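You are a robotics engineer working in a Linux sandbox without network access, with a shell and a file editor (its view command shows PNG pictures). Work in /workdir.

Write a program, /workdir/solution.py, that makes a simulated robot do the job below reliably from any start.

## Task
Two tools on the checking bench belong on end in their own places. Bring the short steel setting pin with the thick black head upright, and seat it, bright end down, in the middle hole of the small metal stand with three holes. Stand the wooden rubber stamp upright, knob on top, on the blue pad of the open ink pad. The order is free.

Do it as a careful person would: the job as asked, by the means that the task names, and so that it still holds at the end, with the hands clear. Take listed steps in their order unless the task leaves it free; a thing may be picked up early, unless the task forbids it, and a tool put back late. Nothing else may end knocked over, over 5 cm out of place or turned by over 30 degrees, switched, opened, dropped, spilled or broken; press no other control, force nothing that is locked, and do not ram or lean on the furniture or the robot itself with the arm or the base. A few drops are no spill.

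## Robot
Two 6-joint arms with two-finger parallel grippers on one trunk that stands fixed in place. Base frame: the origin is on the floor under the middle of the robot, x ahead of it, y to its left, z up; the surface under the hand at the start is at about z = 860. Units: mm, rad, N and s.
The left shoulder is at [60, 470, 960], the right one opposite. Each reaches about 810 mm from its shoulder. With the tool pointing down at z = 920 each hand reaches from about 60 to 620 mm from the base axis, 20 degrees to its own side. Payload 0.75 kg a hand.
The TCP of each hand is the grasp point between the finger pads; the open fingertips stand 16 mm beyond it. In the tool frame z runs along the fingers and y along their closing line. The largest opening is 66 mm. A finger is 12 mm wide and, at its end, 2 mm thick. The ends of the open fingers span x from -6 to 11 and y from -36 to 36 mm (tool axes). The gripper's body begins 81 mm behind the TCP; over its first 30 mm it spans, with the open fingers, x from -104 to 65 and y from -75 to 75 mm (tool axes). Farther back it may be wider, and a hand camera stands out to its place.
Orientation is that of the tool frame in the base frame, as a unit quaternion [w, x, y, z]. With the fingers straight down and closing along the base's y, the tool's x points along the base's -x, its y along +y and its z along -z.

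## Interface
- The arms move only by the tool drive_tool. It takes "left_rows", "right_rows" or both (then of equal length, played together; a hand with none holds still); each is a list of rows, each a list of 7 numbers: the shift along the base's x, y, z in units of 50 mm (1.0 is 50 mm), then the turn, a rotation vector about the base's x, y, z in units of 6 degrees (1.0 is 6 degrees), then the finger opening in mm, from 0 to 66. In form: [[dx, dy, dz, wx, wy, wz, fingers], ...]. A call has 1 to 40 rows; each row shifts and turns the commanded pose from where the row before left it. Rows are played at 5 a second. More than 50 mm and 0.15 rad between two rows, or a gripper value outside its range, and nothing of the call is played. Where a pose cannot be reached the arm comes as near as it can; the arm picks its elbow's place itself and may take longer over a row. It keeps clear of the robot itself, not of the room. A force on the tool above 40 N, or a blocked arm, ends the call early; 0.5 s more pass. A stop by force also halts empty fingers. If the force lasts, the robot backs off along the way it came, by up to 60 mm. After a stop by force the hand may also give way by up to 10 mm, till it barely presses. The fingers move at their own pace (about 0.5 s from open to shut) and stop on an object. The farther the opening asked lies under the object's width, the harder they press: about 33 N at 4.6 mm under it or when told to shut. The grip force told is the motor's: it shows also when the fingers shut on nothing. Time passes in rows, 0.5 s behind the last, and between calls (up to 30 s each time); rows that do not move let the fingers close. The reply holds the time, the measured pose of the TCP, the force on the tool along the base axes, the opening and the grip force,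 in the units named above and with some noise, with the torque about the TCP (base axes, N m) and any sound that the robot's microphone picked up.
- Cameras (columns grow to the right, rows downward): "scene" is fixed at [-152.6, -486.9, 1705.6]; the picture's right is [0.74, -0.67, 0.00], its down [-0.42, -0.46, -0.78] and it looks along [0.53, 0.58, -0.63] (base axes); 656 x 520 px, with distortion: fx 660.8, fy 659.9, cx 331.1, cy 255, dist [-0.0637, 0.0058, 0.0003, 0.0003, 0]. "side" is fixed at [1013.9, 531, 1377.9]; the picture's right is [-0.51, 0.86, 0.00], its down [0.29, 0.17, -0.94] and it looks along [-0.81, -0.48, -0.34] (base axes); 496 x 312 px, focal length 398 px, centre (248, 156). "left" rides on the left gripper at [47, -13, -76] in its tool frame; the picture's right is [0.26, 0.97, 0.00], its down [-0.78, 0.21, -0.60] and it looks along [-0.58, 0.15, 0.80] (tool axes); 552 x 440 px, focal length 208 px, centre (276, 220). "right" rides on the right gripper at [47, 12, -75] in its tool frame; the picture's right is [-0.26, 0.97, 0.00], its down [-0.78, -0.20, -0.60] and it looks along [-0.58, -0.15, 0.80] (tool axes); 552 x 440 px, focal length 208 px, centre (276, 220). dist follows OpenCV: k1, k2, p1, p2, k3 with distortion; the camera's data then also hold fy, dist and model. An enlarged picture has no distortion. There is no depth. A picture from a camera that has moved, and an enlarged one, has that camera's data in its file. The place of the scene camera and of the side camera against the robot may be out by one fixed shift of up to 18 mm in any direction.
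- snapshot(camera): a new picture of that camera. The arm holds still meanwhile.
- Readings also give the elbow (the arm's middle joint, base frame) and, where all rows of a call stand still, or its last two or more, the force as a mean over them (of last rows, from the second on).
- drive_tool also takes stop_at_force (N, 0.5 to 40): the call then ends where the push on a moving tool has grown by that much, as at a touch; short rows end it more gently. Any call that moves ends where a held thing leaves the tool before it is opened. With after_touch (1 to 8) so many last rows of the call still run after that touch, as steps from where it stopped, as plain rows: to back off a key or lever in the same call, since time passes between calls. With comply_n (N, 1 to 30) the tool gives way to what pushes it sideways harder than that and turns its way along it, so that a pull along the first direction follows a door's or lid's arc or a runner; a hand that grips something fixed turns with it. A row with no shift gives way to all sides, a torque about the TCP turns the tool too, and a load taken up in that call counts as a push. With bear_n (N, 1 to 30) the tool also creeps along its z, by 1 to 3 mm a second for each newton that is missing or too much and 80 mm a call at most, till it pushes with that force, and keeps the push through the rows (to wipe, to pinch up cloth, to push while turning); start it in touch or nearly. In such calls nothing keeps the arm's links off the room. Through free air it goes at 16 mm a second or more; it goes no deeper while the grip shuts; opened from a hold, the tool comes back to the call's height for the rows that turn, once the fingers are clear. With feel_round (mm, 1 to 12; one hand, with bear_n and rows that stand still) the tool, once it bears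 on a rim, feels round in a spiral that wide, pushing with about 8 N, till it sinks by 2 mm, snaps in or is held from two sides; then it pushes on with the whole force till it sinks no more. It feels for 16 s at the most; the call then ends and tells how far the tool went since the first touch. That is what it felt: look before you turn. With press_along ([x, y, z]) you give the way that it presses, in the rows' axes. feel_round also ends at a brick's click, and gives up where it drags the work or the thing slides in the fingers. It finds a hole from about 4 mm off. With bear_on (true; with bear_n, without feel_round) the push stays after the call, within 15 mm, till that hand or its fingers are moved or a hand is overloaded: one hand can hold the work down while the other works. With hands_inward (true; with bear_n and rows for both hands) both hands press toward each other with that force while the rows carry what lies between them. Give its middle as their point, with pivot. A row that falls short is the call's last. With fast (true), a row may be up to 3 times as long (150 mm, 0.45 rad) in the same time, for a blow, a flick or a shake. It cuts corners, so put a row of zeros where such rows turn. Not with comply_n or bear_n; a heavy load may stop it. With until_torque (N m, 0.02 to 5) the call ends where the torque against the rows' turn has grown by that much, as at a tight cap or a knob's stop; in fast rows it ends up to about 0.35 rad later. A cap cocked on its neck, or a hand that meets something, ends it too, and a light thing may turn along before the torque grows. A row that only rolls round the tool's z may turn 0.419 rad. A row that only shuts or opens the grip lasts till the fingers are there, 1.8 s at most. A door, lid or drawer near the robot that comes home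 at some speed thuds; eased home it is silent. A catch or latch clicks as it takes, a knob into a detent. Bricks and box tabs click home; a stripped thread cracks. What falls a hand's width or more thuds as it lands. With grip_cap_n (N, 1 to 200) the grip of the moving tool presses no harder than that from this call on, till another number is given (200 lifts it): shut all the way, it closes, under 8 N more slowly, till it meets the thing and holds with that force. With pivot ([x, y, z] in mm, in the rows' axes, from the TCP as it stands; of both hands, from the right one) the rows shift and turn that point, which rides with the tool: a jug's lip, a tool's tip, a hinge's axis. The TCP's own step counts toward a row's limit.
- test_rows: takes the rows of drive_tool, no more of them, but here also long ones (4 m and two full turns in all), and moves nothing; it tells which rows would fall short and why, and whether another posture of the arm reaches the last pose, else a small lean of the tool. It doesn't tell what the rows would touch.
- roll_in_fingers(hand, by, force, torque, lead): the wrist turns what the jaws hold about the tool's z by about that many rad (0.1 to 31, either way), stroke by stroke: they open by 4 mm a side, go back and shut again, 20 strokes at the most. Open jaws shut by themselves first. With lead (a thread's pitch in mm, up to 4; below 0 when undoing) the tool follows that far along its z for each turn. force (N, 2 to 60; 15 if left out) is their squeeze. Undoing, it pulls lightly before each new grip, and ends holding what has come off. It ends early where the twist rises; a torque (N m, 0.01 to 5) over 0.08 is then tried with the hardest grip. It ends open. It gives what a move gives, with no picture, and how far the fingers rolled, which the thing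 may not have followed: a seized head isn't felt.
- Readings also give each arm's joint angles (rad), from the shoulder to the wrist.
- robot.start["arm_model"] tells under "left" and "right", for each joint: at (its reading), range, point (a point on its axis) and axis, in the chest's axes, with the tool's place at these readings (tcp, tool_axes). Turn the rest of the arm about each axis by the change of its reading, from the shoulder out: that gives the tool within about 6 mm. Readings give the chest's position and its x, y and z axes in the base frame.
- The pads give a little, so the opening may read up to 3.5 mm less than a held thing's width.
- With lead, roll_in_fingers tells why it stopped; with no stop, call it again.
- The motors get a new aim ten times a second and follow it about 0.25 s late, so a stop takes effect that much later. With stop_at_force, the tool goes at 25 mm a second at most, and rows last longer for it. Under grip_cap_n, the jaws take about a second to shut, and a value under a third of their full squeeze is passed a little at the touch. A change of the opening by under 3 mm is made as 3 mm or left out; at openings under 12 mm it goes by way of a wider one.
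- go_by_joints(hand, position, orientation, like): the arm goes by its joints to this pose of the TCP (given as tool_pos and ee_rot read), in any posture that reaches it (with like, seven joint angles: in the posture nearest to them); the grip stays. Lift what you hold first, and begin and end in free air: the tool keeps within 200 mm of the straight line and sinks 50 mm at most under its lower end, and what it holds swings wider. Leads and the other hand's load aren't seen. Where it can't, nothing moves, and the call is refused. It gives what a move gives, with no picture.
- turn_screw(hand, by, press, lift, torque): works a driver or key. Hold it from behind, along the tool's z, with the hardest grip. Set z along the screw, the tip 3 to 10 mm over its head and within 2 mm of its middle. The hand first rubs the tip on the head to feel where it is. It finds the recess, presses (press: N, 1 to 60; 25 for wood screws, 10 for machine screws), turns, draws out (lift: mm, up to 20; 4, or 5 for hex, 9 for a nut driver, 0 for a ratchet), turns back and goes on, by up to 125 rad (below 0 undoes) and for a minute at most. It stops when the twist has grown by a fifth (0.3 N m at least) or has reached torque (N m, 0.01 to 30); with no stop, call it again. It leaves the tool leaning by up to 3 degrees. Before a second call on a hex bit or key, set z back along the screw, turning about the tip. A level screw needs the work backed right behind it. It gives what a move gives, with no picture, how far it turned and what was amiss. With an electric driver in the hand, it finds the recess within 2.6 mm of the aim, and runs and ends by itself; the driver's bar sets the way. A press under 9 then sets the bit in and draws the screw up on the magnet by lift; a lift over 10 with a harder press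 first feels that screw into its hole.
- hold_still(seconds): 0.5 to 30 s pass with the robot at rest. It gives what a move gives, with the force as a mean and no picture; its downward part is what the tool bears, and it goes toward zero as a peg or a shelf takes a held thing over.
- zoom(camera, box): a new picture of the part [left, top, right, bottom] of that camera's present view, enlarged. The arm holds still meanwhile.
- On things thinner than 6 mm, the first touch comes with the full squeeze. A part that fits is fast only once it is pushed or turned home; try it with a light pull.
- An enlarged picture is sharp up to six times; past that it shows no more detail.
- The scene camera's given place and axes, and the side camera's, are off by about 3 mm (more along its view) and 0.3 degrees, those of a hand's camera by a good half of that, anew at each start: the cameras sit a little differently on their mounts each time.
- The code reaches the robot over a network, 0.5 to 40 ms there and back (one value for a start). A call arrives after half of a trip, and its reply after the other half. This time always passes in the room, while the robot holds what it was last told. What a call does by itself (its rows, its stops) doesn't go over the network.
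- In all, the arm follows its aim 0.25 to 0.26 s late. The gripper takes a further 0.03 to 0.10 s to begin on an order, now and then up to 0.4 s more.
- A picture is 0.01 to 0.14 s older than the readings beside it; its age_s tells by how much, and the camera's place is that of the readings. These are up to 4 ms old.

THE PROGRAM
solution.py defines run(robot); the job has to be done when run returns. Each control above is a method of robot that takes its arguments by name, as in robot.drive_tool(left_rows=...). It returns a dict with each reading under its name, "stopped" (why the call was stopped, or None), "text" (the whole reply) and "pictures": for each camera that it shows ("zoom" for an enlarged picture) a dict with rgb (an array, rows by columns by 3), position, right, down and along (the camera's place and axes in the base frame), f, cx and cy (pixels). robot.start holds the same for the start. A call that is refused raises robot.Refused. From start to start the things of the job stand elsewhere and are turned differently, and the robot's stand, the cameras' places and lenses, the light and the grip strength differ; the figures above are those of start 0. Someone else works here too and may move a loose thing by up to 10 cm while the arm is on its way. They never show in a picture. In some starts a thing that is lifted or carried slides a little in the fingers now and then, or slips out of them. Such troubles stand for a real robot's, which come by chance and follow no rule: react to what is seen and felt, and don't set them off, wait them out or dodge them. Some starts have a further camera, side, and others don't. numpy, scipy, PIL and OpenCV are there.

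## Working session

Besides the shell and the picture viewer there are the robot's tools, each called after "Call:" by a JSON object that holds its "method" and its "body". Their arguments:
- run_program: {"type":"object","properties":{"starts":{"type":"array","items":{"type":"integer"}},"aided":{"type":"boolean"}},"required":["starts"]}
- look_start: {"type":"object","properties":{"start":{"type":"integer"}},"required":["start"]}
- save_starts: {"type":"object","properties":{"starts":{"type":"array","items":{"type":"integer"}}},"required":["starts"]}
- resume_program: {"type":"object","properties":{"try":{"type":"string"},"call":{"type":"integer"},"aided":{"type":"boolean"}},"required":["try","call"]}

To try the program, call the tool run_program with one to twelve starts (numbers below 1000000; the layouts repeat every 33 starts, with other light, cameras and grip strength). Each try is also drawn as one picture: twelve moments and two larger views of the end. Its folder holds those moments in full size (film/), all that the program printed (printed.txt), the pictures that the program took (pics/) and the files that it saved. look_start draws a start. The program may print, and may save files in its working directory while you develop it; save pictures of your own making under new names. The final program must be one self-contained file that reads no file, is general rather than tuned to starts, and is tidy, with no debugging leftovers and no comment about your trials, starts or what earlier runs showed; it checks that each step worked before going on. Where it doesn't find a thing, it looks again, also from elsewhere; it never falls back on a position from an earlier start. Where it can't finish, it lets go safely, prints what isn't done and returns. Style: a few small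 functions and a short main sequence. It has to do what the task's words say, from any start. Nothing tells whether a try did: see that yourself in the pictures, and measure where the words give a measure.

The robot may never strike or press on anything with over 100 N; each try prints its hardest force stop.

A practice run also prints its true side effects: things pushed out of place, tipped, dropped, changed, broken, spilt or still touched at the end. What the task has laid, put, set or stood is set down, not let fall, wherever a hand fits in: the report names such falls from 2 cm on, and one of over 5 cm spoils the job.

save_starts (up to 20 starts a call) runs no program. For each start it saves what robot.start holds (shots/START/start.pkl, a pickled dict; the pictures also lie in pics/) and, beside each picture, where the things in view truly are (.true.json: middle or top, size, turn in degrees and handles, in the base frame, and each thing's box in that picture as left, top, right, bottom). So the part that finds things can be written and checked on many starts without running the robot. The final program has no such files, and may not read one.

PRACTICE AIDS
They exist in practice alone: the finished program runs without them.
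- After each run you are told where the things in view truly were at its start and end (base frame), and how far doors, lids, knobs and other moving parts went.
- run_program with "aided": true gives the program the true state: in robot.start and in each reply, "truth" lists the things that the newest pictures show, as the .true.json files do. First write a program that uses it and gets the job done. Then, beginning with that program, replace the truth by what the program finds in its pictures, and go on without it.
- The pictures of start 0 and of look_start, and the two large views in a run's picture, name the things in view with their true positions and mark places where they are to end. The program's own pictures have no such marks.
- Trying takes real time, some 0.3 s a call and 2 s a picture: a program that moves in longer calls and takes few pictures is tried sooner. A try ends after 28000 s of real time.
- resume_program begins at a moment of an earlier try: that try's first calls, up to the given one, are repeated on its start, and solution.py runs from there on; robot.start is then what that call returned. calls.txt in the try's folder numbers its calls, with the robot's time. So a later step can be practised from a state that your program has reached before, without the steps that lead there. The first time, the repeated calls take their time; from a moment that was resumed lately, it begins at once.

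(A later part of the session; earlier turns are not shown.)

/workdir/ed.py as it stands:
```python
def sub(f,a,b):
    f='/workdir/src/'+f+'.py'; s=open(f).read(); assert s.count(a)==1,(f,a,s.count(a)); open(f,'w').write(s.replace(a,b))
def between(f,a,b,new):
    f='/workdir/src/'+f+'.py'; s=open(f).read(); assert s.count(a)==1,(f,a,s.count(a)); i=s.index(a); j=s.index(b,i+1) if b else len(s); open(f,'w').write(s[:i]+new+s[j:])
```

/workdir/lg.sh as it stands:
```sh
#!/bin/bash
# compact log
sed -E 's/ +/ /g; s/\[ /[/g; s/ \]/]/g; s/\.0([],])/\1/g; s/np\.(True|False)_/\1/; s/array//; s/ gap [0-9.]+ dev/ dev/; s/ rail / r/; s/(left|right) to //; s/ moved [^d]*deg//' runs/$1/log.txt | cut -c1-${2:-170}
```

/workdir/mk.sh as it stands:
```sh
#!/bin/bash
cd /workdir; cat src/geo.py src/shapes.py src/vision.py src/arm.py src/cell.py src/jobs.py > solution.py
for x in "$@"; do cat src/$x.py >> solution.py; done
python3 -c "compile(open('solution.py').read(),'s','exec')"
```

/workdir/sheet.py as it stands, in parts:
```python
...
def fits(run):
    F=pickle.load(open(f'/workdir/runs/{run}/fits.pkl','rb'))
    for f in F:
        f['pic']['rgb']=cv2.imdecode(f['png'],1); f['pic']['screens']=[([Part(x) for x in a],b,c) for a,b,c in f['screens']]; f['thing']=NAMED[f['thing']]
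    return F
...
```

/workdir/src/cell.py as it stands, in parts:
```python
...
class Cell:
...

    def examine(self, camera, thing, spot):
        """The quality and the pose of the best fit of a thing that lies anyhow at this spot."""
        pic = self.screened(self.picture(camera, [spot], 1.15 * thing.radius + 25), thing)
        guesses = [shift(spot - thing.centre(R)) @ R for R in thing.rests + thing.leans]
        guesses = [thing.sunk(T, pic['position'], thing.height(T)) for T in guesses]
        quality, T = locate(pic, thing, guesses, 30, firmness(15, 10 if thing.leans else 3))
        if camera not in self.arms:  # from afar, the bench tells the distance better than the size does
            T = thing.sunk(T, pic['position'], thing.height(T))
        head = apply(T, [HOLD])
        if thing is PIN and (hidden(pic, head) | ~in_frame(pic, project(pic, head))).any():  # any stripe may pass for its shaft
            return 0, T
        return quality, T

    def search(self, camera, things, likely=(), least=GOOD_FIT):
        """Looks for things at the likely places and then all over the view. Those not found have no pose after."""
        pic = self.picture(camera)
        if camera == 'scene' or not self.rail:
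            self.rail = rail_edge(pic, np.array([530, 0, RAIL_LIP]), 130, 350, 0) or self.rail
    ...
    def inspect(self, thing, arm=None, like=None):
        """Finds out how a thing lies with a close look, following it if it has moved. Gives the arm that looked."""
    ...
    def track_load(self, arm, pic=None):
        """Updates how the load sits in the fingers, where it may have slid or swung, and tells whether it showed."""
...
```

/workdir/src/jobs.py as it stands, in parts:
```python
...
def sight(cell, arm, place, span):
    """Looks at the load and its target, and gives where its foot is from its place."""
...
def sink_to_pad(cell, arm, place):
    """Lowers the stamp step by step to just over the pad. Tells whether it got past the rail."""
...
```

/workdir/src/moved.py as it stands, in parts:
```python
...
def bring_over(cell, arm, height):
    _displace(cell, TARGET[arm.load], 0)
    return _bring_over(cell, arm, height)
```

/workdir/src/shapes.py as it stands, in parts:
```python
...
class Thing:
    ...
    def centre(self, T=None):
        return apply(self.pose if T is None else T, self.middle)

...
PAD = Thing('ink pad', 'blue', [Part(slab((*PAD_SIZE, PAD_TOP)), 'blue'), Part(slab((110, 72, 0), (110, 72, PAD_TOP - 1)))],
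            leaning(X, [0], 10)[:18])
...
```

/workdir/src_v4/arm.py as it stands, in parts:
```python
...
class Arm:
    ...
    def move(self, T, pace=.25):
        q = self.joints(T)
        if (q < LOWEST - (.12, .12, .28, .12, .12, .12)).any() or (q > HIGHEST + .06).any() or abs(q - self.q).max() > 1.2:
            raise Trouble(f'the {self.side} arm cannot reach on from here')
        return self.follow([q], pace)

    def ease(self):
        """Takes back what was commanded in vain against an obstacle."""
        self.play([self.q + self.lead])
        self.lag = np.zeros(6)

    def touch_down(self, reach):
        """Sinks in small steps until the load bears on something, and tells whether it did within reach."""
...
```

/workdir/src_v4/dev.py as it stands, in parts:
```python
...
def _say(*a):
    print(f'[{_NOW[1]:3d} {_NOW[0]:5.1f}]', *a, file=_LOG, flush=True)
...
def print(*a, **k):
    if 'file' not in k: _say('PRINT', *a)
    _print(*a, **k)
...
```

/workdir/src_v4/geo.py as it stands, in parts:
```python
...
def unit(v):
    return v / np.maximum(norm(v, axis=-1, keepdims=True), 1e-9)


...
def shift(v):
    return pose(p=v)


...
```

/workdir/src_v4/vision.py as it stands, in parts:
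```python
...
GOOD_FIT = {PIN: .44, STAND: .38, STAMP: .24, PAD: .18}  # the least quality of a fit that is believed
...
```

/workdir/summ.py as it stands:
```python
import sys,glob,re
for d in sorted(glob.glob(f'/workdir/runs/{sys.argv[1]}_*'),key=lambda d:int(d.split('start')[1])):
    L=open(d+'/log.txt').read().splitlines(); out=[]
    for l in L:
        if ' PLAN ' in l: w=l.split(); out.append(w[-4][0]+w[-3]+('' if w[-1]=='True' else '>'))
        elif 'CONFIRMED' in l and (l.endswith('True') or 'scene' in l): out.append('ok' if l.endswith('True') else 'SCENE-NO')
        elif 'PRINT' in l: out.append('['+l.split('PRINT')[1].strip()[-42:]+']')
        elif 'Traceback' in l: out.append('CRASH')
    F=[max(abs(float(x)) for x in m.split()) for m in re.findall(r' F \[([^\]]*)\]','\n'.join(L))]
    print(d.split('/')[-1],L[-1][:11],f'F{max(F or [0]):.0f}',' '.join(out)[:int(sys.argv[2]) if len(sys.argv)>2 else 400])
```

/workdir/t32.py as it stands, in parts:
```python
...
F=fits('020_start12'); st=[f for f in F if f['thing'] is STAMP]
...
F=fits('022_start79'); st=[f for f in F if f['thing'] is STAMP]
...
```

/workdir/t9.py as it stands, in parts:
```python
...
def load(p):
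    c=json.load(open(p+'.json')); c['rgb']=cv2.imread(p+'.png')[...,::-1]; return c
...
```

View /workdir/v/a.jpg

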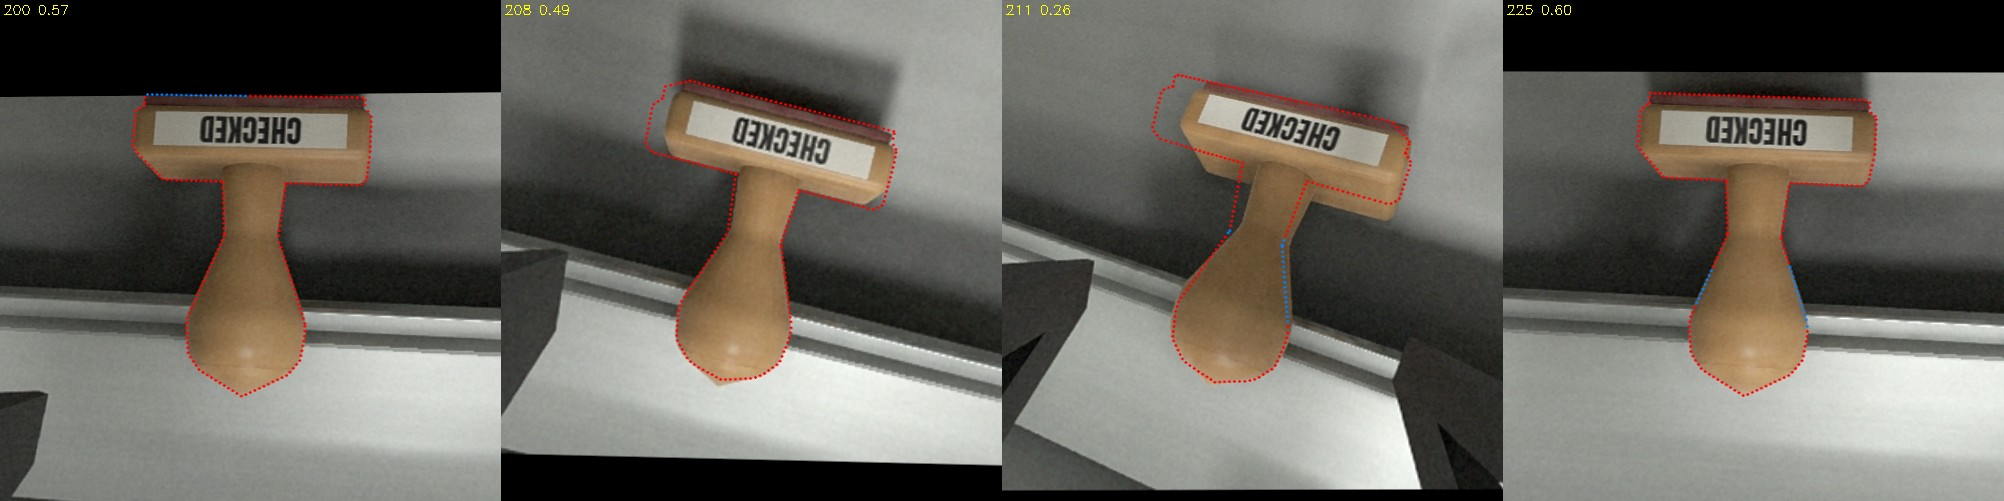

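```bash
cd /workdir; cat > t41.py <<'E'
import glob,re,numpy as np
first={'stamp':[],'g pin':[]}; later={'stamp':[],'g pin':[]}
for d in sorted(glob.glob('runs/02[1-4]_start*')):
    on=0
    for l in open(d+'/log.txt'):
        if re.search(r'grip \w+ (52|62) ',l): on=1
        elif re.search(r'grip \w+ (0|66) ',l): on=0
        m=re.search(r' track (stamp|g pin) q=(\S+) .* tilt (\d+) moved.* tilt (\d+)',l)
        if m and on:
            (first if on==1 else later)[m[1]].append((float(m[2]),abs(int(m[3])-int(m[4])),d[-11:])); on=2
for n,D in (('first',first),('later',later)):
    for k,v in D.items(): print(n,k,len(v),sorted(v)[:16])
E
python3 t41.py
```

```text
first stamp 79 [(0.01, 0, '024_start92'), (0.01, 1, '024_start94'), (0.01, 2, '024_start84'), (0.11, 2, '024_start81'), (0.14, 3, '024_start83'), (0.26, 24, '024_start83'), (0.4, 5, '021_start59'), (0.44, 5, '024_start92'), (0.48, 4, '023_start92'), (0.52, 3, '022_start79'), (0.54, 1, '021_start19'), (0.54, 1, '024_start81'), (0.54, 5, '021_start37'), (0.54, 6, '021_start37'), (0.54, 7, '021_start30'), (0.55, 0, '023_start92')]
first g pin 54 [(0.04, 0, '024_start83'), (0.07, 0, '021_start45'), (0.07, 1, '024_start91'), (0.08, 0, '024_start81'), (0.09, 0, '024_start94'), (0.14, 1, '023_start92'), (0.27, 4, '024_start84'), (0.3, 23, '021_start45'), (0.31, 22, '021_start45'), (0.32, 0, '021_start45'), (0.36, 3, '021_start45'), (0.39, 3, '021_start45'), (0.4, 0, '024_start92'), (0.4, 2, '021_start45'), (0.41, 3, '021_start45'), (0.43, 3, '021_start45')]
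later stamp 234 [(0.28, 20, '024_start83'), (0.28, 22, '024_start83'), (0.29, 21, '024_start83'), (0.3, 18, '024_start83'), (0.37, 2, '021_start59'), (0.41, 2, '024_start92'), (0.43, 2, '021_start59'), (0.45, 5, '022_start80'), (0.45, 7, '022_start80'), (0.46, 5, '022_start80'), (0.48, 6, '022_start80'), (0.49, 2, '024_start92'), (0.49, 3, '021_start59'), (0.5, 2, '023_start92'), (0.5, 2, '023_start92'), (0.51, 3, '023_start92')]
later g pin 137 [(0.4, 3, '021_start45'), (0.54, 5, '022_start74'), (0.55, 5, '022_start74'), (0.59, 1, '023_start86'), (0.6, 0, '023_start86'), (0.6, 1, '024_start94'), (0.62, 1, '021_start30'), (0.62, 1, '023_start86'), (0.62, 2, '021_start59'), (0.62, 2, '021_start59'), (0.62, 2, '023_start92'), (0.62, 2, '023_start94'), (0.62, 4, '023_start83'), (0.62, 4, '024_start83'), (0.63, 0, '024_start84'), (0.63, 1, '024_start92')]
```

```bash
cd /workdir; cat > e9.py <<'E'
from ed import *
sub('cell','def examine(self, camera, thing, spot):','def examine(self, camera, thing, spot, again=True):')
sub('cell','''            return 0, T
        return quality, T

    def search''','''            return 0, T
        off_centre = norm(np.cross(unit(spot - pic['position']), thing.centre(T) - spot))
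        if again and quality > GOOD_FIT[thing] and off_centre > 20:  # a better fit may lie just outside the search
            return max((quality, T), self.examine(camera, thing, thing.centre(T), False), key=first)
        return quality, T

    def search''')
E
python3 e9.py; ./mk.sh dev moved
```

```text
(no output)
```

Call:
{"method": "run_program", "body": {"starts": [83,91,96,98,99,101], "aided": true}}

```text
start 83: the program ran to its end; ended at 275 s after 196 calls; force stops 0; side effects: none; picture: runs/025_start83/film.png
truly, at the start (base frame, mm): setting pin middle [484.0, -119.0, 871.0], turned -89.0 degrees; middle pin stand hole top [430.0, -270.0, 872.0], turned -90.0 degrees; rubber stamp middle [492.0, 20.0, 897.0], turned -90.0 degrees; ink pad top [345.0, 232.0, 874.0], turned -136.0 degrees; pin stand middle [430.0, -270.0, 879.0], turned -90.0 degrees; left battery catch middle [650.0, -608.0, 1077.0], turned to 0.0 degrees (shut 0.0, open 50.0); ink pad middle [370.0, 206.0, 868.0], turned -136.0 degrees; battery pack middle [650.0, -640.0, 1096.0], turned -90.0 degrees; right battery catch middle [650.0, -672.0, 1077.0], turned to 0.0 degrees (shut 0.0, open 50.0); left bench drawer middle [398.0, 347.0, 741.0], slid to 0.0 (shut 0.0, open 360.0); scanner tool head middle [649.0, -642.0, 965.0], turned -90.0 degrees
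truly, at the end (base frame, mm): setting pin middle [432.0, -269.0, 912.0], turned 50.0 degrees; middle pin stand hole top [431.0, -269.0, 872.0], turned -90.0 degrees; rubber stamp middle [341.0, 234.0, 913.0], turned -134.0 degrees; ink pad top [345.0, 232.0, 874.0], turned -136.0 degrees; pin stand middle [431.0, -269.0, 879.0], turned -90.0 degrees; left battery catch middle [650.0, -608.0, 1077.0], turned to 0.0 degrees (shut 0.0, open 50.0); ink pad middle [370.0, 206.0, 868.0], turned -136.0 degrees; battery pack middle [650.0, -640.0, 1096.0], turned -90.0 degrees; right battery catch middle [650.0, -672.0, 1077.0], turned to 0.0 degrees (shut 0.0, open 50.0)
truly, parts that move: left battery catch turns from 0 (shut) to 50 (open) degrees: 0 at the start, 0 to 0 on the way, 0 at the end; right battery catch turns from 0 (shut) to 50 (open) degrees: 0 at the start, 0 to 0 on the way, 0 at the end; left bench drawer slides from 0 (shut) to 360 (open) mm: 0 at the start, 0 to 0 on the way, 0 at the end; scanner switch slides from 0 (shut) to 16 (open) mm: 0 at the start, 0 to 0 on the way, 0 at the end; middle bench drawer slides from 0 (shut) to 360 (open) mm: 0 at the start, 0 to 0 on the way, 0 at the end
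the setting pin is no longer where it was
the rubber stamp is no longer where it was
the left arm cannot reach on from here
the ink pad is no longer where it was

start 91: the program ran to its end; ended at 310 s after 229 calls; force stops 0; side effects: none; picture: runs/025_start91/film.png
truly, at the start (base frame, mm): setting pin middle [484.0, -69.0, 871.0], turned -89.0 degrees; middle pin stand hole top [430.0, -220.0, 872.0], turned -90.0 degrees; rubber stamp middle [492.0, 70.0, 897.0], turned -90.0 degrees; ink pad top [423.0, 366.0, 874.0], turned 100.0 degrees; ink pad middle [387.0, 359.0, 868.0], turned 100.0 degrees; left battery catch middle [650.0, -558.0, 1077.0], turned to 0.0 degrees (shut 0.0, open 50.0); battery pack middle [650.0, -590.0, 1096.0], turned -90.0 degrees; right battery catch middle [650.0, -622.0, 1077.0], turned to 0.0 degrees (shut 0.0, open 50.0); pin stand middle [430.0, -220.0, 879.0], turned -90.0 degrees; scanner tool head middle [649.0, -592.0, 965.0], turned -90.0 degrees; left bench drawer middle [398.0, 397.0, 741.0], slid to 0.0 (shut 0.0, open 360.0)
truly, at the end (base frame, mm): setting pin middle [432.0, -218.0, 912.0], turned 64.0 degrees; middle pin stand hole top [431.0, -219.0, 872.0], turned -90.0 degrees; rubber stamp middle [423.0, 364.0, 913.0], turned -79.0 degrees; ink pad top [423.0, 365.0, 874.0], turned 100.0 degrees; ink pad middle [387.0, 359.0, 868.0], turned 100.0 degrees; left battery catch middle [650.0, -558.0, 1077.0], turned to 0.0 degrees (shut 0.0, open 50.0); battery pack middle [650.0, -590.0, 1096.0], turned -90.0 degrees; right battery catch middle [650.0, -622.0, 1077.0], turned to 0.0 degrees (shut 0.0, open 50.0); pin stand middle [431.0, -219.0, 879.0], turned -90.0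 degrees; scanner tool head middle [649.0, -592.0, 965.0], turned -90.0 degrees
truly, parts that move: left battery catch turns from 0 (shut) to 50 (open) degrees: 0 at the start, 0 to 0 on the way, 0 at the end; right battery catch turns from 0 (shut) to 50 (open) degrees: 0 at the start, 0 to 0 on the way, 0 at the end; left bench drawer slides from 0 (shut) to 360 (open) mm: 0 at the start, 0 to 0 on the way, 0 at the end; middle bench drawer slides from 0 (shut) to 360 (open) mm: 0 at the start, 0 to 0 on the way, 0 at the end; scanner switch slides from 0 (shut) to 16 (open) mm: 0 at the start, 0 to 0 on the way, 0 at the end
the setting pin is no longer where it was
the rubber stamp is no longer where it was
the left arm stopped short: stopped in row 6 (left hand): the held thing left the tool; the commanded pose is now the measured one
the left arm stopped short: stopped in row 7 (left hand): the held thing left the tool; the commanded pose is now the measured one

start 96: the program ran to its end; ended at 263 s after 191 calls; force stops 0; side effects: none; picture: runs/025_start96/film.png
truly, at the start (base frame, mm): setting pin middle [484.0, -69.0, 871.0], turned -89.0 degrees; middle pin stand hole top [430.0, -220.0, 872.0], turned -90.0 degrees; rubber stamp middle [485.0, 77.0, 895.0], turned -72.0 degrees; ink pad top [522.0, 168.0, 874.0], turned -167.0 degrees; left battery catch middle [650.0, -558.0, 1077.0], turned to 0.0 degrees (shut 0.0, open 50.0); battery pack middle [650.0, -590.0, 1096.0], turned -90.0 degrees; right battery catch middle [650.0, -622.0, 1077.0], turned to 0.0 degrees (shut 0.0, open 50.0); pin stand middle [430.0, -220.0, 879.0], turned -90.0 degrees; scanner switch middle [614.0, -582.0, 905.0], slid to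 0.0 (shut 0.0, open 16.0); scanner tool head middle [649.0, -592.0, 965.0], turned -90.0 degrees; left bench drawer middle [398.0, 397.0, 741.0], slid to 0.0 (shut 0.0, open 360.0)
truly, at the end (base frame, mm): setting pin middle [432.0, -219.0, 912.0], turned 78.0 degrees; middle pin stand hole top [431.0, -220.0, 872.0], turned -90.0 degrees; rubber stamp middle [488.0, 164.0, 913.0], turned 101.0 degrees; ink pad top [522.0, 168.0, 874.0], turned -167.0 degrees; left battery catch middle [650.0, -558.0, 1077.0], turned to 0.0 degrees (shut 0.0, open 50.0); battery pack middle [650.0, -590.0, 1096.0], turned -90.0 degrees; right battery catch middle [650.0, -622.0, 1077.0], turned to 0.0 degrees (shut 0.0, open 50.0); pin stand middle [431.0, -220.0, 879.0], turned -90.0 degrees; scanner switch middle [614.0, -582.0, 905.0], slid to 0.0 (shut 0.0, open 16.0); scanner tool head middle [649.0, -592.0, 965.0], turned -90.0 degrees
truly, parts that move: left battery catch turns from 0 (shut) to 50 (open) degrees: 0 at the start, 0 to 0 on the way, 0 at the end; right battery catch turns from 0 (shut) to 50 (open) degrees: 0 at the start, 0 to 0 on the way, 0 at the end; scanner switch slides from 0 (shut) to 16 (open) mm: 0 at the start, 0 to 0 on the way, 0 at the end; left bench drawer slides from 0 (shut) to 360 (open) mm: 0 at the start, 0 to 0 on the way, 0 at the end; middle bench drawer slides from 0 (shut) to 360 (open) mm: 0 at the start, 0 to 0 on the way, 0 at the end
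the setting pin is no longer where it was
the pin stand is no longer where it was
the rubber stamp is no longer where it was
the ink pad is no longer where it was

start 98: the program ran to its end; ended at 214 s after 161 calls; force stops 0; side effects: none; picture: runs/025_start98/film.png
truly, at the start (base frame, mm): setting pin middle [484.0, -119.0, 871.0], turned -89.0 degrees; middle pin stand hole top [430.0, -270.0, 872.0], turned -90.0 degrees; rubber stamp middle [492.0, 20.0, 897.0], turned -90.0 degrees; ink pad top [331.0, 297.0, 874.0], turned -68.0 degrees; ink pad middle [365.0, 311.0, 868.0], turned -68.0 degrees; pin stand middle [430.0, -270.0, 879.0], turned -90.0 degrees; left battery catch middle [650.0, -608.0, 1077.0], turned to 0.0 degrees (shut 0.0, open 50.0); battery pack middle [650.0, -640.0, 1096.0], turned -90.0 degrees; right battery catch middle [650.0, -672.0, 1077.0], turned to 0.0 degrees (shut 0.0, open 50.0); left bench drawer middle [398.0, 347.0, 741.0], slid to 0.0 (shut 0.0, open 360.0); scanner tool head middle [649.0, -642.0, 965.0], turned -90.0 degrees
truly, at the end (base frame, mm): setting pin middle [431.0, -271.0, 912.0], turned 83.0 degrees; middle pin stand hole top [430.0, -270.0, 872.0], turned -90.0 degrees; rubber stamp middle [331.0, 300.0, 913.0], turned -68.0 degrees; ink pad top [332.0, 297.0, 874.0], turned -68.0 degrees; ink pad middle [365.0, 311.0, 868.0], turned -68.0 degrees; pin stand middle [430.0, -270.0, 879.0], turned -90.0 degrees; left battery catch middle [650.0, -608.0, 1077.0], turned to 0.0 degrees (shut 0.0, open 50.0); battery pack middle [650.0, -640.0, 1096.0], turned -90.0 degrees; right battery catch middle [650.0, -672.0, 1077.0], turned to 0.0 degrees (shut 0.0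, open 50.0); left bench drawer middle [398.0, 347.0, 741.0], slid to 0.0 (shut 0.0, open 360.0); scanner tool head middle [649.0, -642.0, 965.0], turned -90.0 degrees
truly, parts that move: left battery catch turns from 0 (shut) to 50 (open) degrees: 0 at the start, 0 to 0 on the way, 0 at the end; right battery catch turns from 0 (shut) to 50 (open) degrees: 0 at the start, 0 to 0 on the way, 0 at the end; left bench drawer slides from 0 (shut) to 360 (open) mm: 0 at the start, 0 to 0 on the way, 0 at the end; middle bench drawer slides from 0 (shut) to 360 (open) mm: 0 at the start, 0 to 0 on the way, 0 at the end; scanner switch slides from 0 (shut) to 16 (open) mm: 0 at the start, 0 to 0 on the way, 0 at the end
the setting pin is no longer where it was
the rubber stamp is no longer where it was
the ink pad is no longer where it was

start 99: the program ran to its end; ended at 201 s after 162 calls; force stops 0; side effects: none; picture: runs/025_start99/film.png
truly, at the start (base frame, mm): setting pin middle [484.0, -69.0, 871.0], turned -89.0 degrees; middle pin stand hole top [430.0, -220.0, 872.0], turned -90.0 degrees; rubber stamp middle [492.0, 70.0, 897.0], turned -90.0 degrees; ink pad top [382.0, 286.0, 874.0], turned 51.0 degrees; ink pad middle [354.0, 309.0, 868.0], turned 51.0 degrees; left battery catch middle [650.0, -558.0, 1077.0], turned to 0.0 degrees (shut 0.0, open 50.0); battery pack middle [650.0, -590.0, 1096.0], turned -90.0 degrees; right battery catch middle [650.0, -622.0, 1077.0], turned to 0.0 degrees (shut 0.0, open 50.0); pin stand middle [430.0, -220.0, 879.0], turned -90.0 degrees; scanner switch middle [614.0, -582.0, 905.0], slid to 0.0 (shut 0.0, open 16.0); scanner tool head middle [649.0, -592.0, 965.0], turned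 -90.0 degrees; left bench drawer middle [398.0, 397.0, 741.0], slid to 0.0 (shut 0.0, open 360.0)
truly, at the end (base frame, mm): setting pin middle [431.0, -219.0, 912.0], turned 79.0 degrees; middle pin stand hole top [431.0, -220.0, 872.0], turned -90.0 degrees; rubber stamp middle [383.0, 287.0, 913.0], turned 52.0 degrees; ink pad top [382.0, 286.0, 874.0], turned 51.0 degrees; ink pad middle [354.0, 309.0, 868.0], turned 51.0 degrees; left battery catch middle [650.0, -558.0, 1077.0], turned to 0.0 degrees (shut 0.0, open 50.0); battery pack middle [650.0, -590.0, 1096.0], turned -90.0 degrees; right battery catch middle [650.0, -622.0, 1077.0], turned to 0.0 degrees (shut 0.0, open 50.0); pin stand middle [431.0, -220.0, 879.0], turned -90.0 degrees; scanner tool head middle [649.0, -592.0, 965.0], turned -90.0 degrees
truly, parts that move: left battery catch turns from 0 (shut) to 50 (open) degrees: 0 at the start, 0 to 0 on the way, 0 at the end; right battery catch turns from 0 (shut) to 50 (open) degrees: 0 at the start, 0 to 0 on the way, 0 at the end; scanner switch slides from 0 (shut) to 16 (open) mm: 0 at the start, 0 to 0 on the way, 0 at the end; left bench drawer slides from 0 (shut) to 360 (open) mm: 0 at the start, 0 to 0 on the way, 0 at the end; middle bench drawer slides from 0 (shut) to 360 (open) mm: 0 at the start, 0 to 0 on the way, 0 at the end
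the pin stand is no longer where it was
the rubber stamp is no longer where it was
the ink pad is no longer where it was

start 101: the program ran to its end; ended at 216 s after 165 calls; force stops 0; side effects: none; picture: runs/025_start101/film.png
truly, at the start (base frame, mm): setting pin middle [484.0, -69.0, 871.0], turned -89.0 degrees; middle pin stand hole top [430.0, -220.0, 872.0], turned -90.0 degrees; rubber stamp middle [492.0, 70.0, 897.0], turned -90.0 degrees; ink pad top [434.0, 301.0, 874.0], turned -18.0 degrees; ink pad middle [445.0, 335.0, 868.0], turned -18.0 degrees; left battery catch middle [650.0, -558.0, 1077.0], turned to 0.0 degrees (shut 0.0, open 50.0); battery pack middle [650.0, -590.0, 1096.0], turned -90.0 degrees; right battery catch middle [650.0, -622.0, 1077.0], turned to 0.0 degrees (shut 0.0, open 50.0); pin stand middle [430.0, -220.0, 879.0], turned -90.0 degrees; scanner tool head middle [649.0, -592.0, 965.0], turned -90.0 degrees; left bench drawer middle [398.0, 397.0, 741.0], slid to 0.0 (shut 0.0, open 360.0)
truly, at the end (base frame, mm): setting pin middle [432.0, -218.0, 912.0], turned 83.0 degrees; middle pin stand hole top [432.0, -218.0, 872.0], turned -90.0 degrees; rubber stamp middle [433.0, 300.0, 913.0], turned -18.0 degrees; ink pad top [434.0, 300.0, 874.0], turned -18.0 degrees; ink pad middle [445.0, 335.0, 868.0], turned -18.0 degrees; left battery catch middle [650.0, -558.0, 1077.0], turned to 0.0 degrees (shut 0.0, open 50.0); battery pack middle [650.0, -590.0, 1096.0], turned -90.0 degrees; right battery catch middle [650.0, -622.0, 1077.0], turned to 0.0 degrees (shut 0.0, open 50.0); pin stand middle [432.0, -218.0, 879.0], turned -90.0 degrees; scanner switch middle [614.0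, -582.0, 905.0], slid to 0.0 (shut 0.0, open 16.0); scanner tool head middle [649.0, -592.0, 965.0], turned -90.0 degrees
truly, parts that move: left battery catch turns from 0 (shut) to 50 (open) degrees: 0 at the start, 0 to 0 on the way, 0 at the end; right battery catch turns from 0 (shut) to 50 (open) degrees: 0 at the start, 0 to 0 on the way, 0 at the end; left bench drawer slides from 0 (shut) to 360 (open) mm: 0 at the start, 0 to 0 on the way, 0 at the end; scanner switch slides from 0 (shut) to 16 (open) mm: 0 at the start, 0 to 0 on the way, 0 at the end
the setting pin is no longer where it was
the rubber stamp is no longer where it was
the ink pad is no longer where it was
```

```bash
cd /workdir; python3 summ.py 025 700; for d in runs/025_*; do echo -n "$d: "; awk '/PLAN left/{exit} /SIGHT/{n++} END{print n}' $d/log.txt; done; ./lg.sh 025_start83 170 | sed -n '/DISPLACED rubber/,/cannot reach/p' | cut -c1-170
```

```text
025_start83 [196 274.0] F20 r55 [the setting pin is no longer where it was] r55 ok l80> [the rubber stamp is no longer where it was] [the left arm cannot reach on from here] l80> l0 [the ink pad is no longer where it was] ok ok ok
025_start91 [229 309.0] F26 r55 [the setting pin is no longer where it was] r55 ok l70> [the rubber stamp is no longer where it was] l80> l0 [the commanded pose is now the measured one] l70> l0 [the commanded pose is now the measured one] l0 ok ok ok
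025_start96 [191 262.8] F24 r55 [the setting pin is no longer where it was] r55 [the pin stand is no longer where it was] ok l62> [the rubber stamp is no longer where it was] l62> l15 [the ink pad is no longer where it was] ok ok SCENE-NO ok
025_start98 [161 213.3] F22 r55 [the setting pin is no longer where it was] r55 ok l80> [the rubber stamp is no longer where it was] l80> l0 [the ink pad is no longer where it was] ok ok ok
025_start99 [162 199.6] F24 r55 [the pin stand is no longer where it was] ok l62> [the rubber stamp is no longer where it was] l62> l0 [the ink pad is no longer where it was] ok ok ok
025_start101 [165 215.4] F20 r55 [the setting pin is no longer where it was] r55 ok l62> [the rubber stamp is no longer where it was] l62> l0 [the ink pad is no longer where it was] ok ok ok
runs/025_start101: 8
runs/025_start83: 18
runs/025_start91: 7
runs/025_start96: 11
runs/025_start98: 8
runs/025_start99: 9
[95 135.8] DISPLACED rubber stamp [-56.1 -58.5 0.]
[96 139.7] grip left 62 -> 61.9
[97 141.6] swing [409. -40.9 957.] z [57. 6. -82.] q [-1.1 0.9 0.5 0.6 1.5 -1.3] err [1.7 2.3 -1.3] r504.0 dev [3. 2. 15. 2. -5. 6.]
[98 141.6] fit#77 track stamp q=0.05 c=[424.6 -18.4 916.4] tilt 45 true [492, 20, 897] tilt 43 yaw -90.0
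[98 141.6] PRINT the rubber stamp is no longer where it was
[99 143.1] grip left 66 -> 66.0
[99 143.1] PRINT the left arm cannot reach on from here
```

View /workdir/runs/025_start96/film.png

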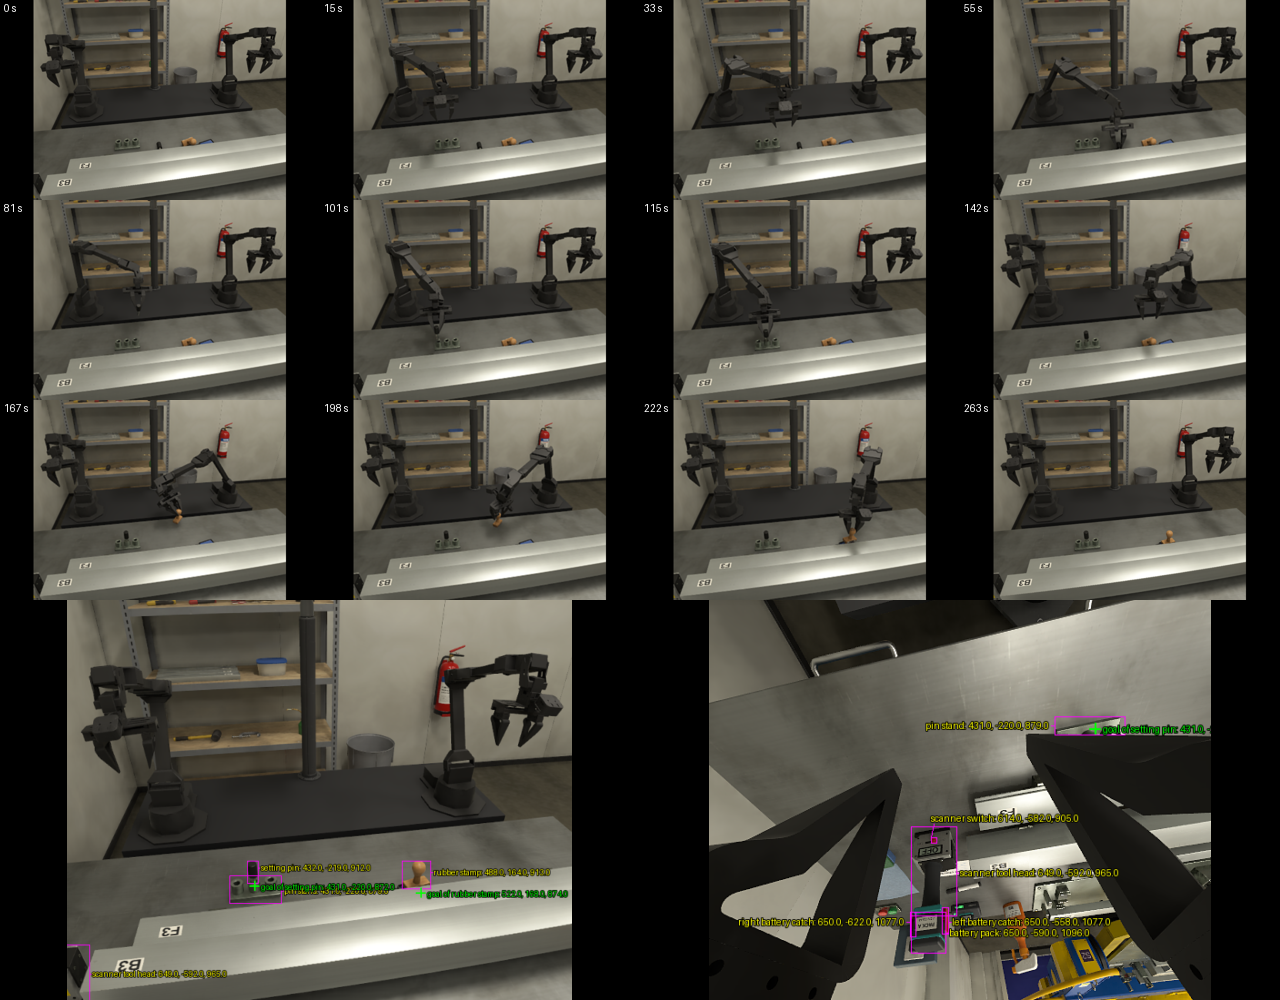

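```bash
cd /workdir; cat > t42.py <<'E'
import glob,pickle,numpy as np
rows={}
for d in sorted(glob.glob('runs/02[1-9]_start*')+glob.glob('runs/03*_start*')):
    try: F=pickle.load(open(d+'/fits.pkl','rb'))
    except: continue
    t=F[-1]['truth']; s=int(d.split('start')[1])
    if 'rubber stamp' not in t: continue
    p,st=t['ink pad'],t['rubber stamp']; a=np.radians(p['yaw']); R=np.array([[np.cos(a),np.sin(a)],[-np.sin(a),np.cos(a)]])
    o=R@(np.array(st['centre'][:2])-p['top'][:2]); b=np.radians(st['yaw']-p['yaw'])
    m=np.array([50,31])-abs(o)-abs(np.array([[np.cos(b),np.sin(b)],[np.sin(b),np.cos(b)]]))@[29,13]
    rail=F[0]['truth']['setting pin']['centre'][0]+26
    rows.setdefault(s%33,[]).append(f"{d[5:8]}/{s} off {o.round()} margin {m.min():.0f} pad-to-rail {rail-p['top'][0]:.0f}")
for k in sorted(rows): print(k,' | '.join(rows[k])[:200])
E
python3 t42.py
```

```text
0 022/66 off [2. 2.] margin 16 pad-to-rail 128 | 025/99 off [ 1. -0.] margin 17 pad-to-rail 128
2 022/68 off [ 2. -3.] margin 15 pad-to-rail 76 | 025/101 off [-1. -0.] margin 18 pad-to-rail 76
3 022/69 off [ 1. -3.] margin 15 pad-to-rail 184
4 021/37 off [-1. -2.] margin 16 pad-to-rail 249
6 022/72 off [-2.  1.] margin 17 pad-to-rail 218
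8 022/74 off [ 0. -1.] margin 17 pad-to-rail 93
10 022/76 off [ 1. -0.] margin 18 pad-to-rail 169
11 022/77 off [1. 2.] margin 15 pad-to-rail 232
12 021/45 off [-1. -7.] margin 8 pad-to-rail 178
13 022/79 off [-2. -2.] margin 15 pad-to-rail 102
14 022/80 off [0. 0.] margin 17 pad-to-rail 57
15 023/81 off [ 9. -0.] margin 9 pad-to-rail 20 | 024/81 off [ 5. -1.] margin 8 pad-to-rail 20
16 023/82 off [-2. -5.] margin 13 pad-to-rail 165
17 023/83 off [ 1. -1.] margin 16 pad-to-rail 165 | 024/83 off [-0.  1.] margin 17 pad-to-rail 165 | 025/83 off [ 1. -4.] margin 13 pad-to-rail 165
18 023/84 off [ 2. -1.] margin 17 pad-to-rail 167 | 024/84 off [ 1. -3.] margin 15 pad-to-rail 167
19 021/19 off [3. 2.] margin 15 pad-to-rail 43 | 023/85 off [4. 2.] margin 16 pad-to-rail 43
20 023/86 off [ 0. -1.] margin 17 pad-to-rail 153
22 023/88 off [-1.  2.] margin 16 pad-to-rail 61
23 021/23 off [-2.  5.] margin 12 pad-to-rail 89 | 023/89 off [1. 5.] margin 12 pad-to-rail 90
25 023/91 off [-1. -1.] margin 17 pad-to-rail 87 | 024/91 off [-1.  0.] margin 18 pad-to-rail 87 | 025/91 off [-1.  0.] margin 17 pad-to-rail 87
26 021/59 off [-2. -2.] margin 16 pad-to-rail 102 | 023/92 off [ 2. -2.] margin 15 pad-to-rail 102 | 024/92 off [-7. -5.] margin 12 pad-to-rail 102
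27 023/93 off [1. 4.] margin 13 pad-to-rail 135
28 023/94 off [-1.  1.] margin 17 pad-to-rail 194 | 024/94 off [-0.  1.] margin 16 pad-to-rail 194
30 021/30 off [30. -6.] margin -4 pad-to-rail -12 | 022/63 off [33. -3.] margin -1 pad-to-rail -10 | 025/96 off [34. -4.] margin -2 pad-to-rail -12
32 025/98 off [-3.  0.] margin 18 pad-to-rail 178
```

```bash
cd /workdir; ./mk.sh; wc solution.py
```

```text
 1022  7040 52409 solution.py
```

Call:
{"method": "run_program", "body": {"starts": [1]}}

```text
start 1: the simulator could not run this start; take another
```

```bash
cd /workdir; rm -rf src_v5; cp -r src src_v5; cat > src/drag.py <<'E'

_set_stamp = set_stamp
_DRAWN = []
def set_stamp(cell, arm):
    way = min(PAD.centre()[0] + 22 - cell.rail, 35)
    _say('WAY', way)
    if way > 12 and not _DRAWN:
        _DRAWN.append(1)
        place = bring_over(cell, arm, 55)
        if sink_to_pad(cell, arm, place) and arm.touch_down(32):
            start = arm.pose
            for share in (0, .33, .66, 1):
                arm.move(shift(-X * way * share - 4 * Z) @ start)
                try: sight(cell, arm, place, 15)
                except Trouble as t: _say(t)
            arm.ease()
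        arm.move(shift(50 * Z) @ arm.pose)
        cell.inspect(PAD, arm, like=arm.pose)
        cell.track_load(arm)
    _set_stamp(cell, arm)
E
./mk.sh dev drag
```

```text
(no output)
```

Call:
{"method": "run_program", "body": {"starts": [96], "aided": true}}

```text
start 96: the program ran to its end; ended at 223 s after 167 calls; force stops 0; side effects: none; picture: runs/027_start96/film.png
truly, at the start (base frame, mm): setting pin middle [484.0, -69.0, 871.0], turned -89.0 degrees; middle pin stand hole top [430.0, -220.0, 872.0], turned -90.0 degrees; rubber stamp middle [485.0, 77.0, 895.0], turned -72.0 degrees; ink pad top [522.0, 168.0, 874.0], turned -167.0 degrees; left battery catch middle [650.0, -558.0, 1077.0], turned to 0.0 degrees (shut 0.0, open 50.0); battery pack middle [650.0, -590.0, 1096.0], turned -90.0 degrees; right battery catch middle [650.0, -622.0, 1077.0], turned to 0.0 degrees (shut 0.0, open 50.0); pin stand middle [430.0, -220.0, 879.0], turned -90.0 degrees; scanner switch middle [614.0, -582.0, 905.0], slid to 0.0 (shut 0.0, open 16.0); scanner tool head middle [649.0, -592.0, 965.0], turned -90.0 degrees; left bench drawer middle [398.0, 397.0, 741.0], slid to 0.0 (shut 0.0, open 360.0)
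truly, at the end (base frame, mm): setting pin middle [432.0, -219.0, 912.0], turned 79.0 degrees; middle pin stand hole top [431.0, -219.0, 872.0], turned -90.0 degrees; rubber stamp middle [468.0, 166.0, 913.0], turned -73.0 degrees; ink pad top [504.0, 173.0, 874.0], turned -163.0 degrees; left battery catch middle [650.0, -558.0, 1077.0], turned to 0.0 degrees (shut 0.0, open 50.0); battery pack middle [650.0, -590.0, 1096.0], turned -90.0 degrees; right battery catch middle [650.0, -622.0, 1077.0], turned to 0.0 degrees (shut 0.0, open 50.0); pin stand middle [431.0, -219.0, 879.0], turned -90.0 degrees; scanner switch middle [614.0, -582.0, 905.0], slid to 0.0 (shut 0.0, open 16.0); scanner tool head middle [649.0, -592.0, 965.0], turned -90.0 degrees
truly, parts that move: left battery catch turns from 0 (shut) to 50 (open) degrees: 0 at the start, 0 to 0 on the way, 0 at the end; right battery catch turns from 0 (shut) to 50 (open) degrees: 0 at the start, 0 to 0 on the way, 0 at the end; scanner switch slides from 0 (shut) to 16 (open) mm: 0 at the start, 0 to 0 on the way, 0 at the end; left bench drawer slides from 0 (shut) to 360 (open) mm: 0 at the start, 0 to 0 on the way, 0 at the end; middle bench drawer slides from 0 (shut) to 360 (open) mm: 0 at the start, 0 to 0 on the way, 0 at the end
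the pin stand is no longer where it was
```

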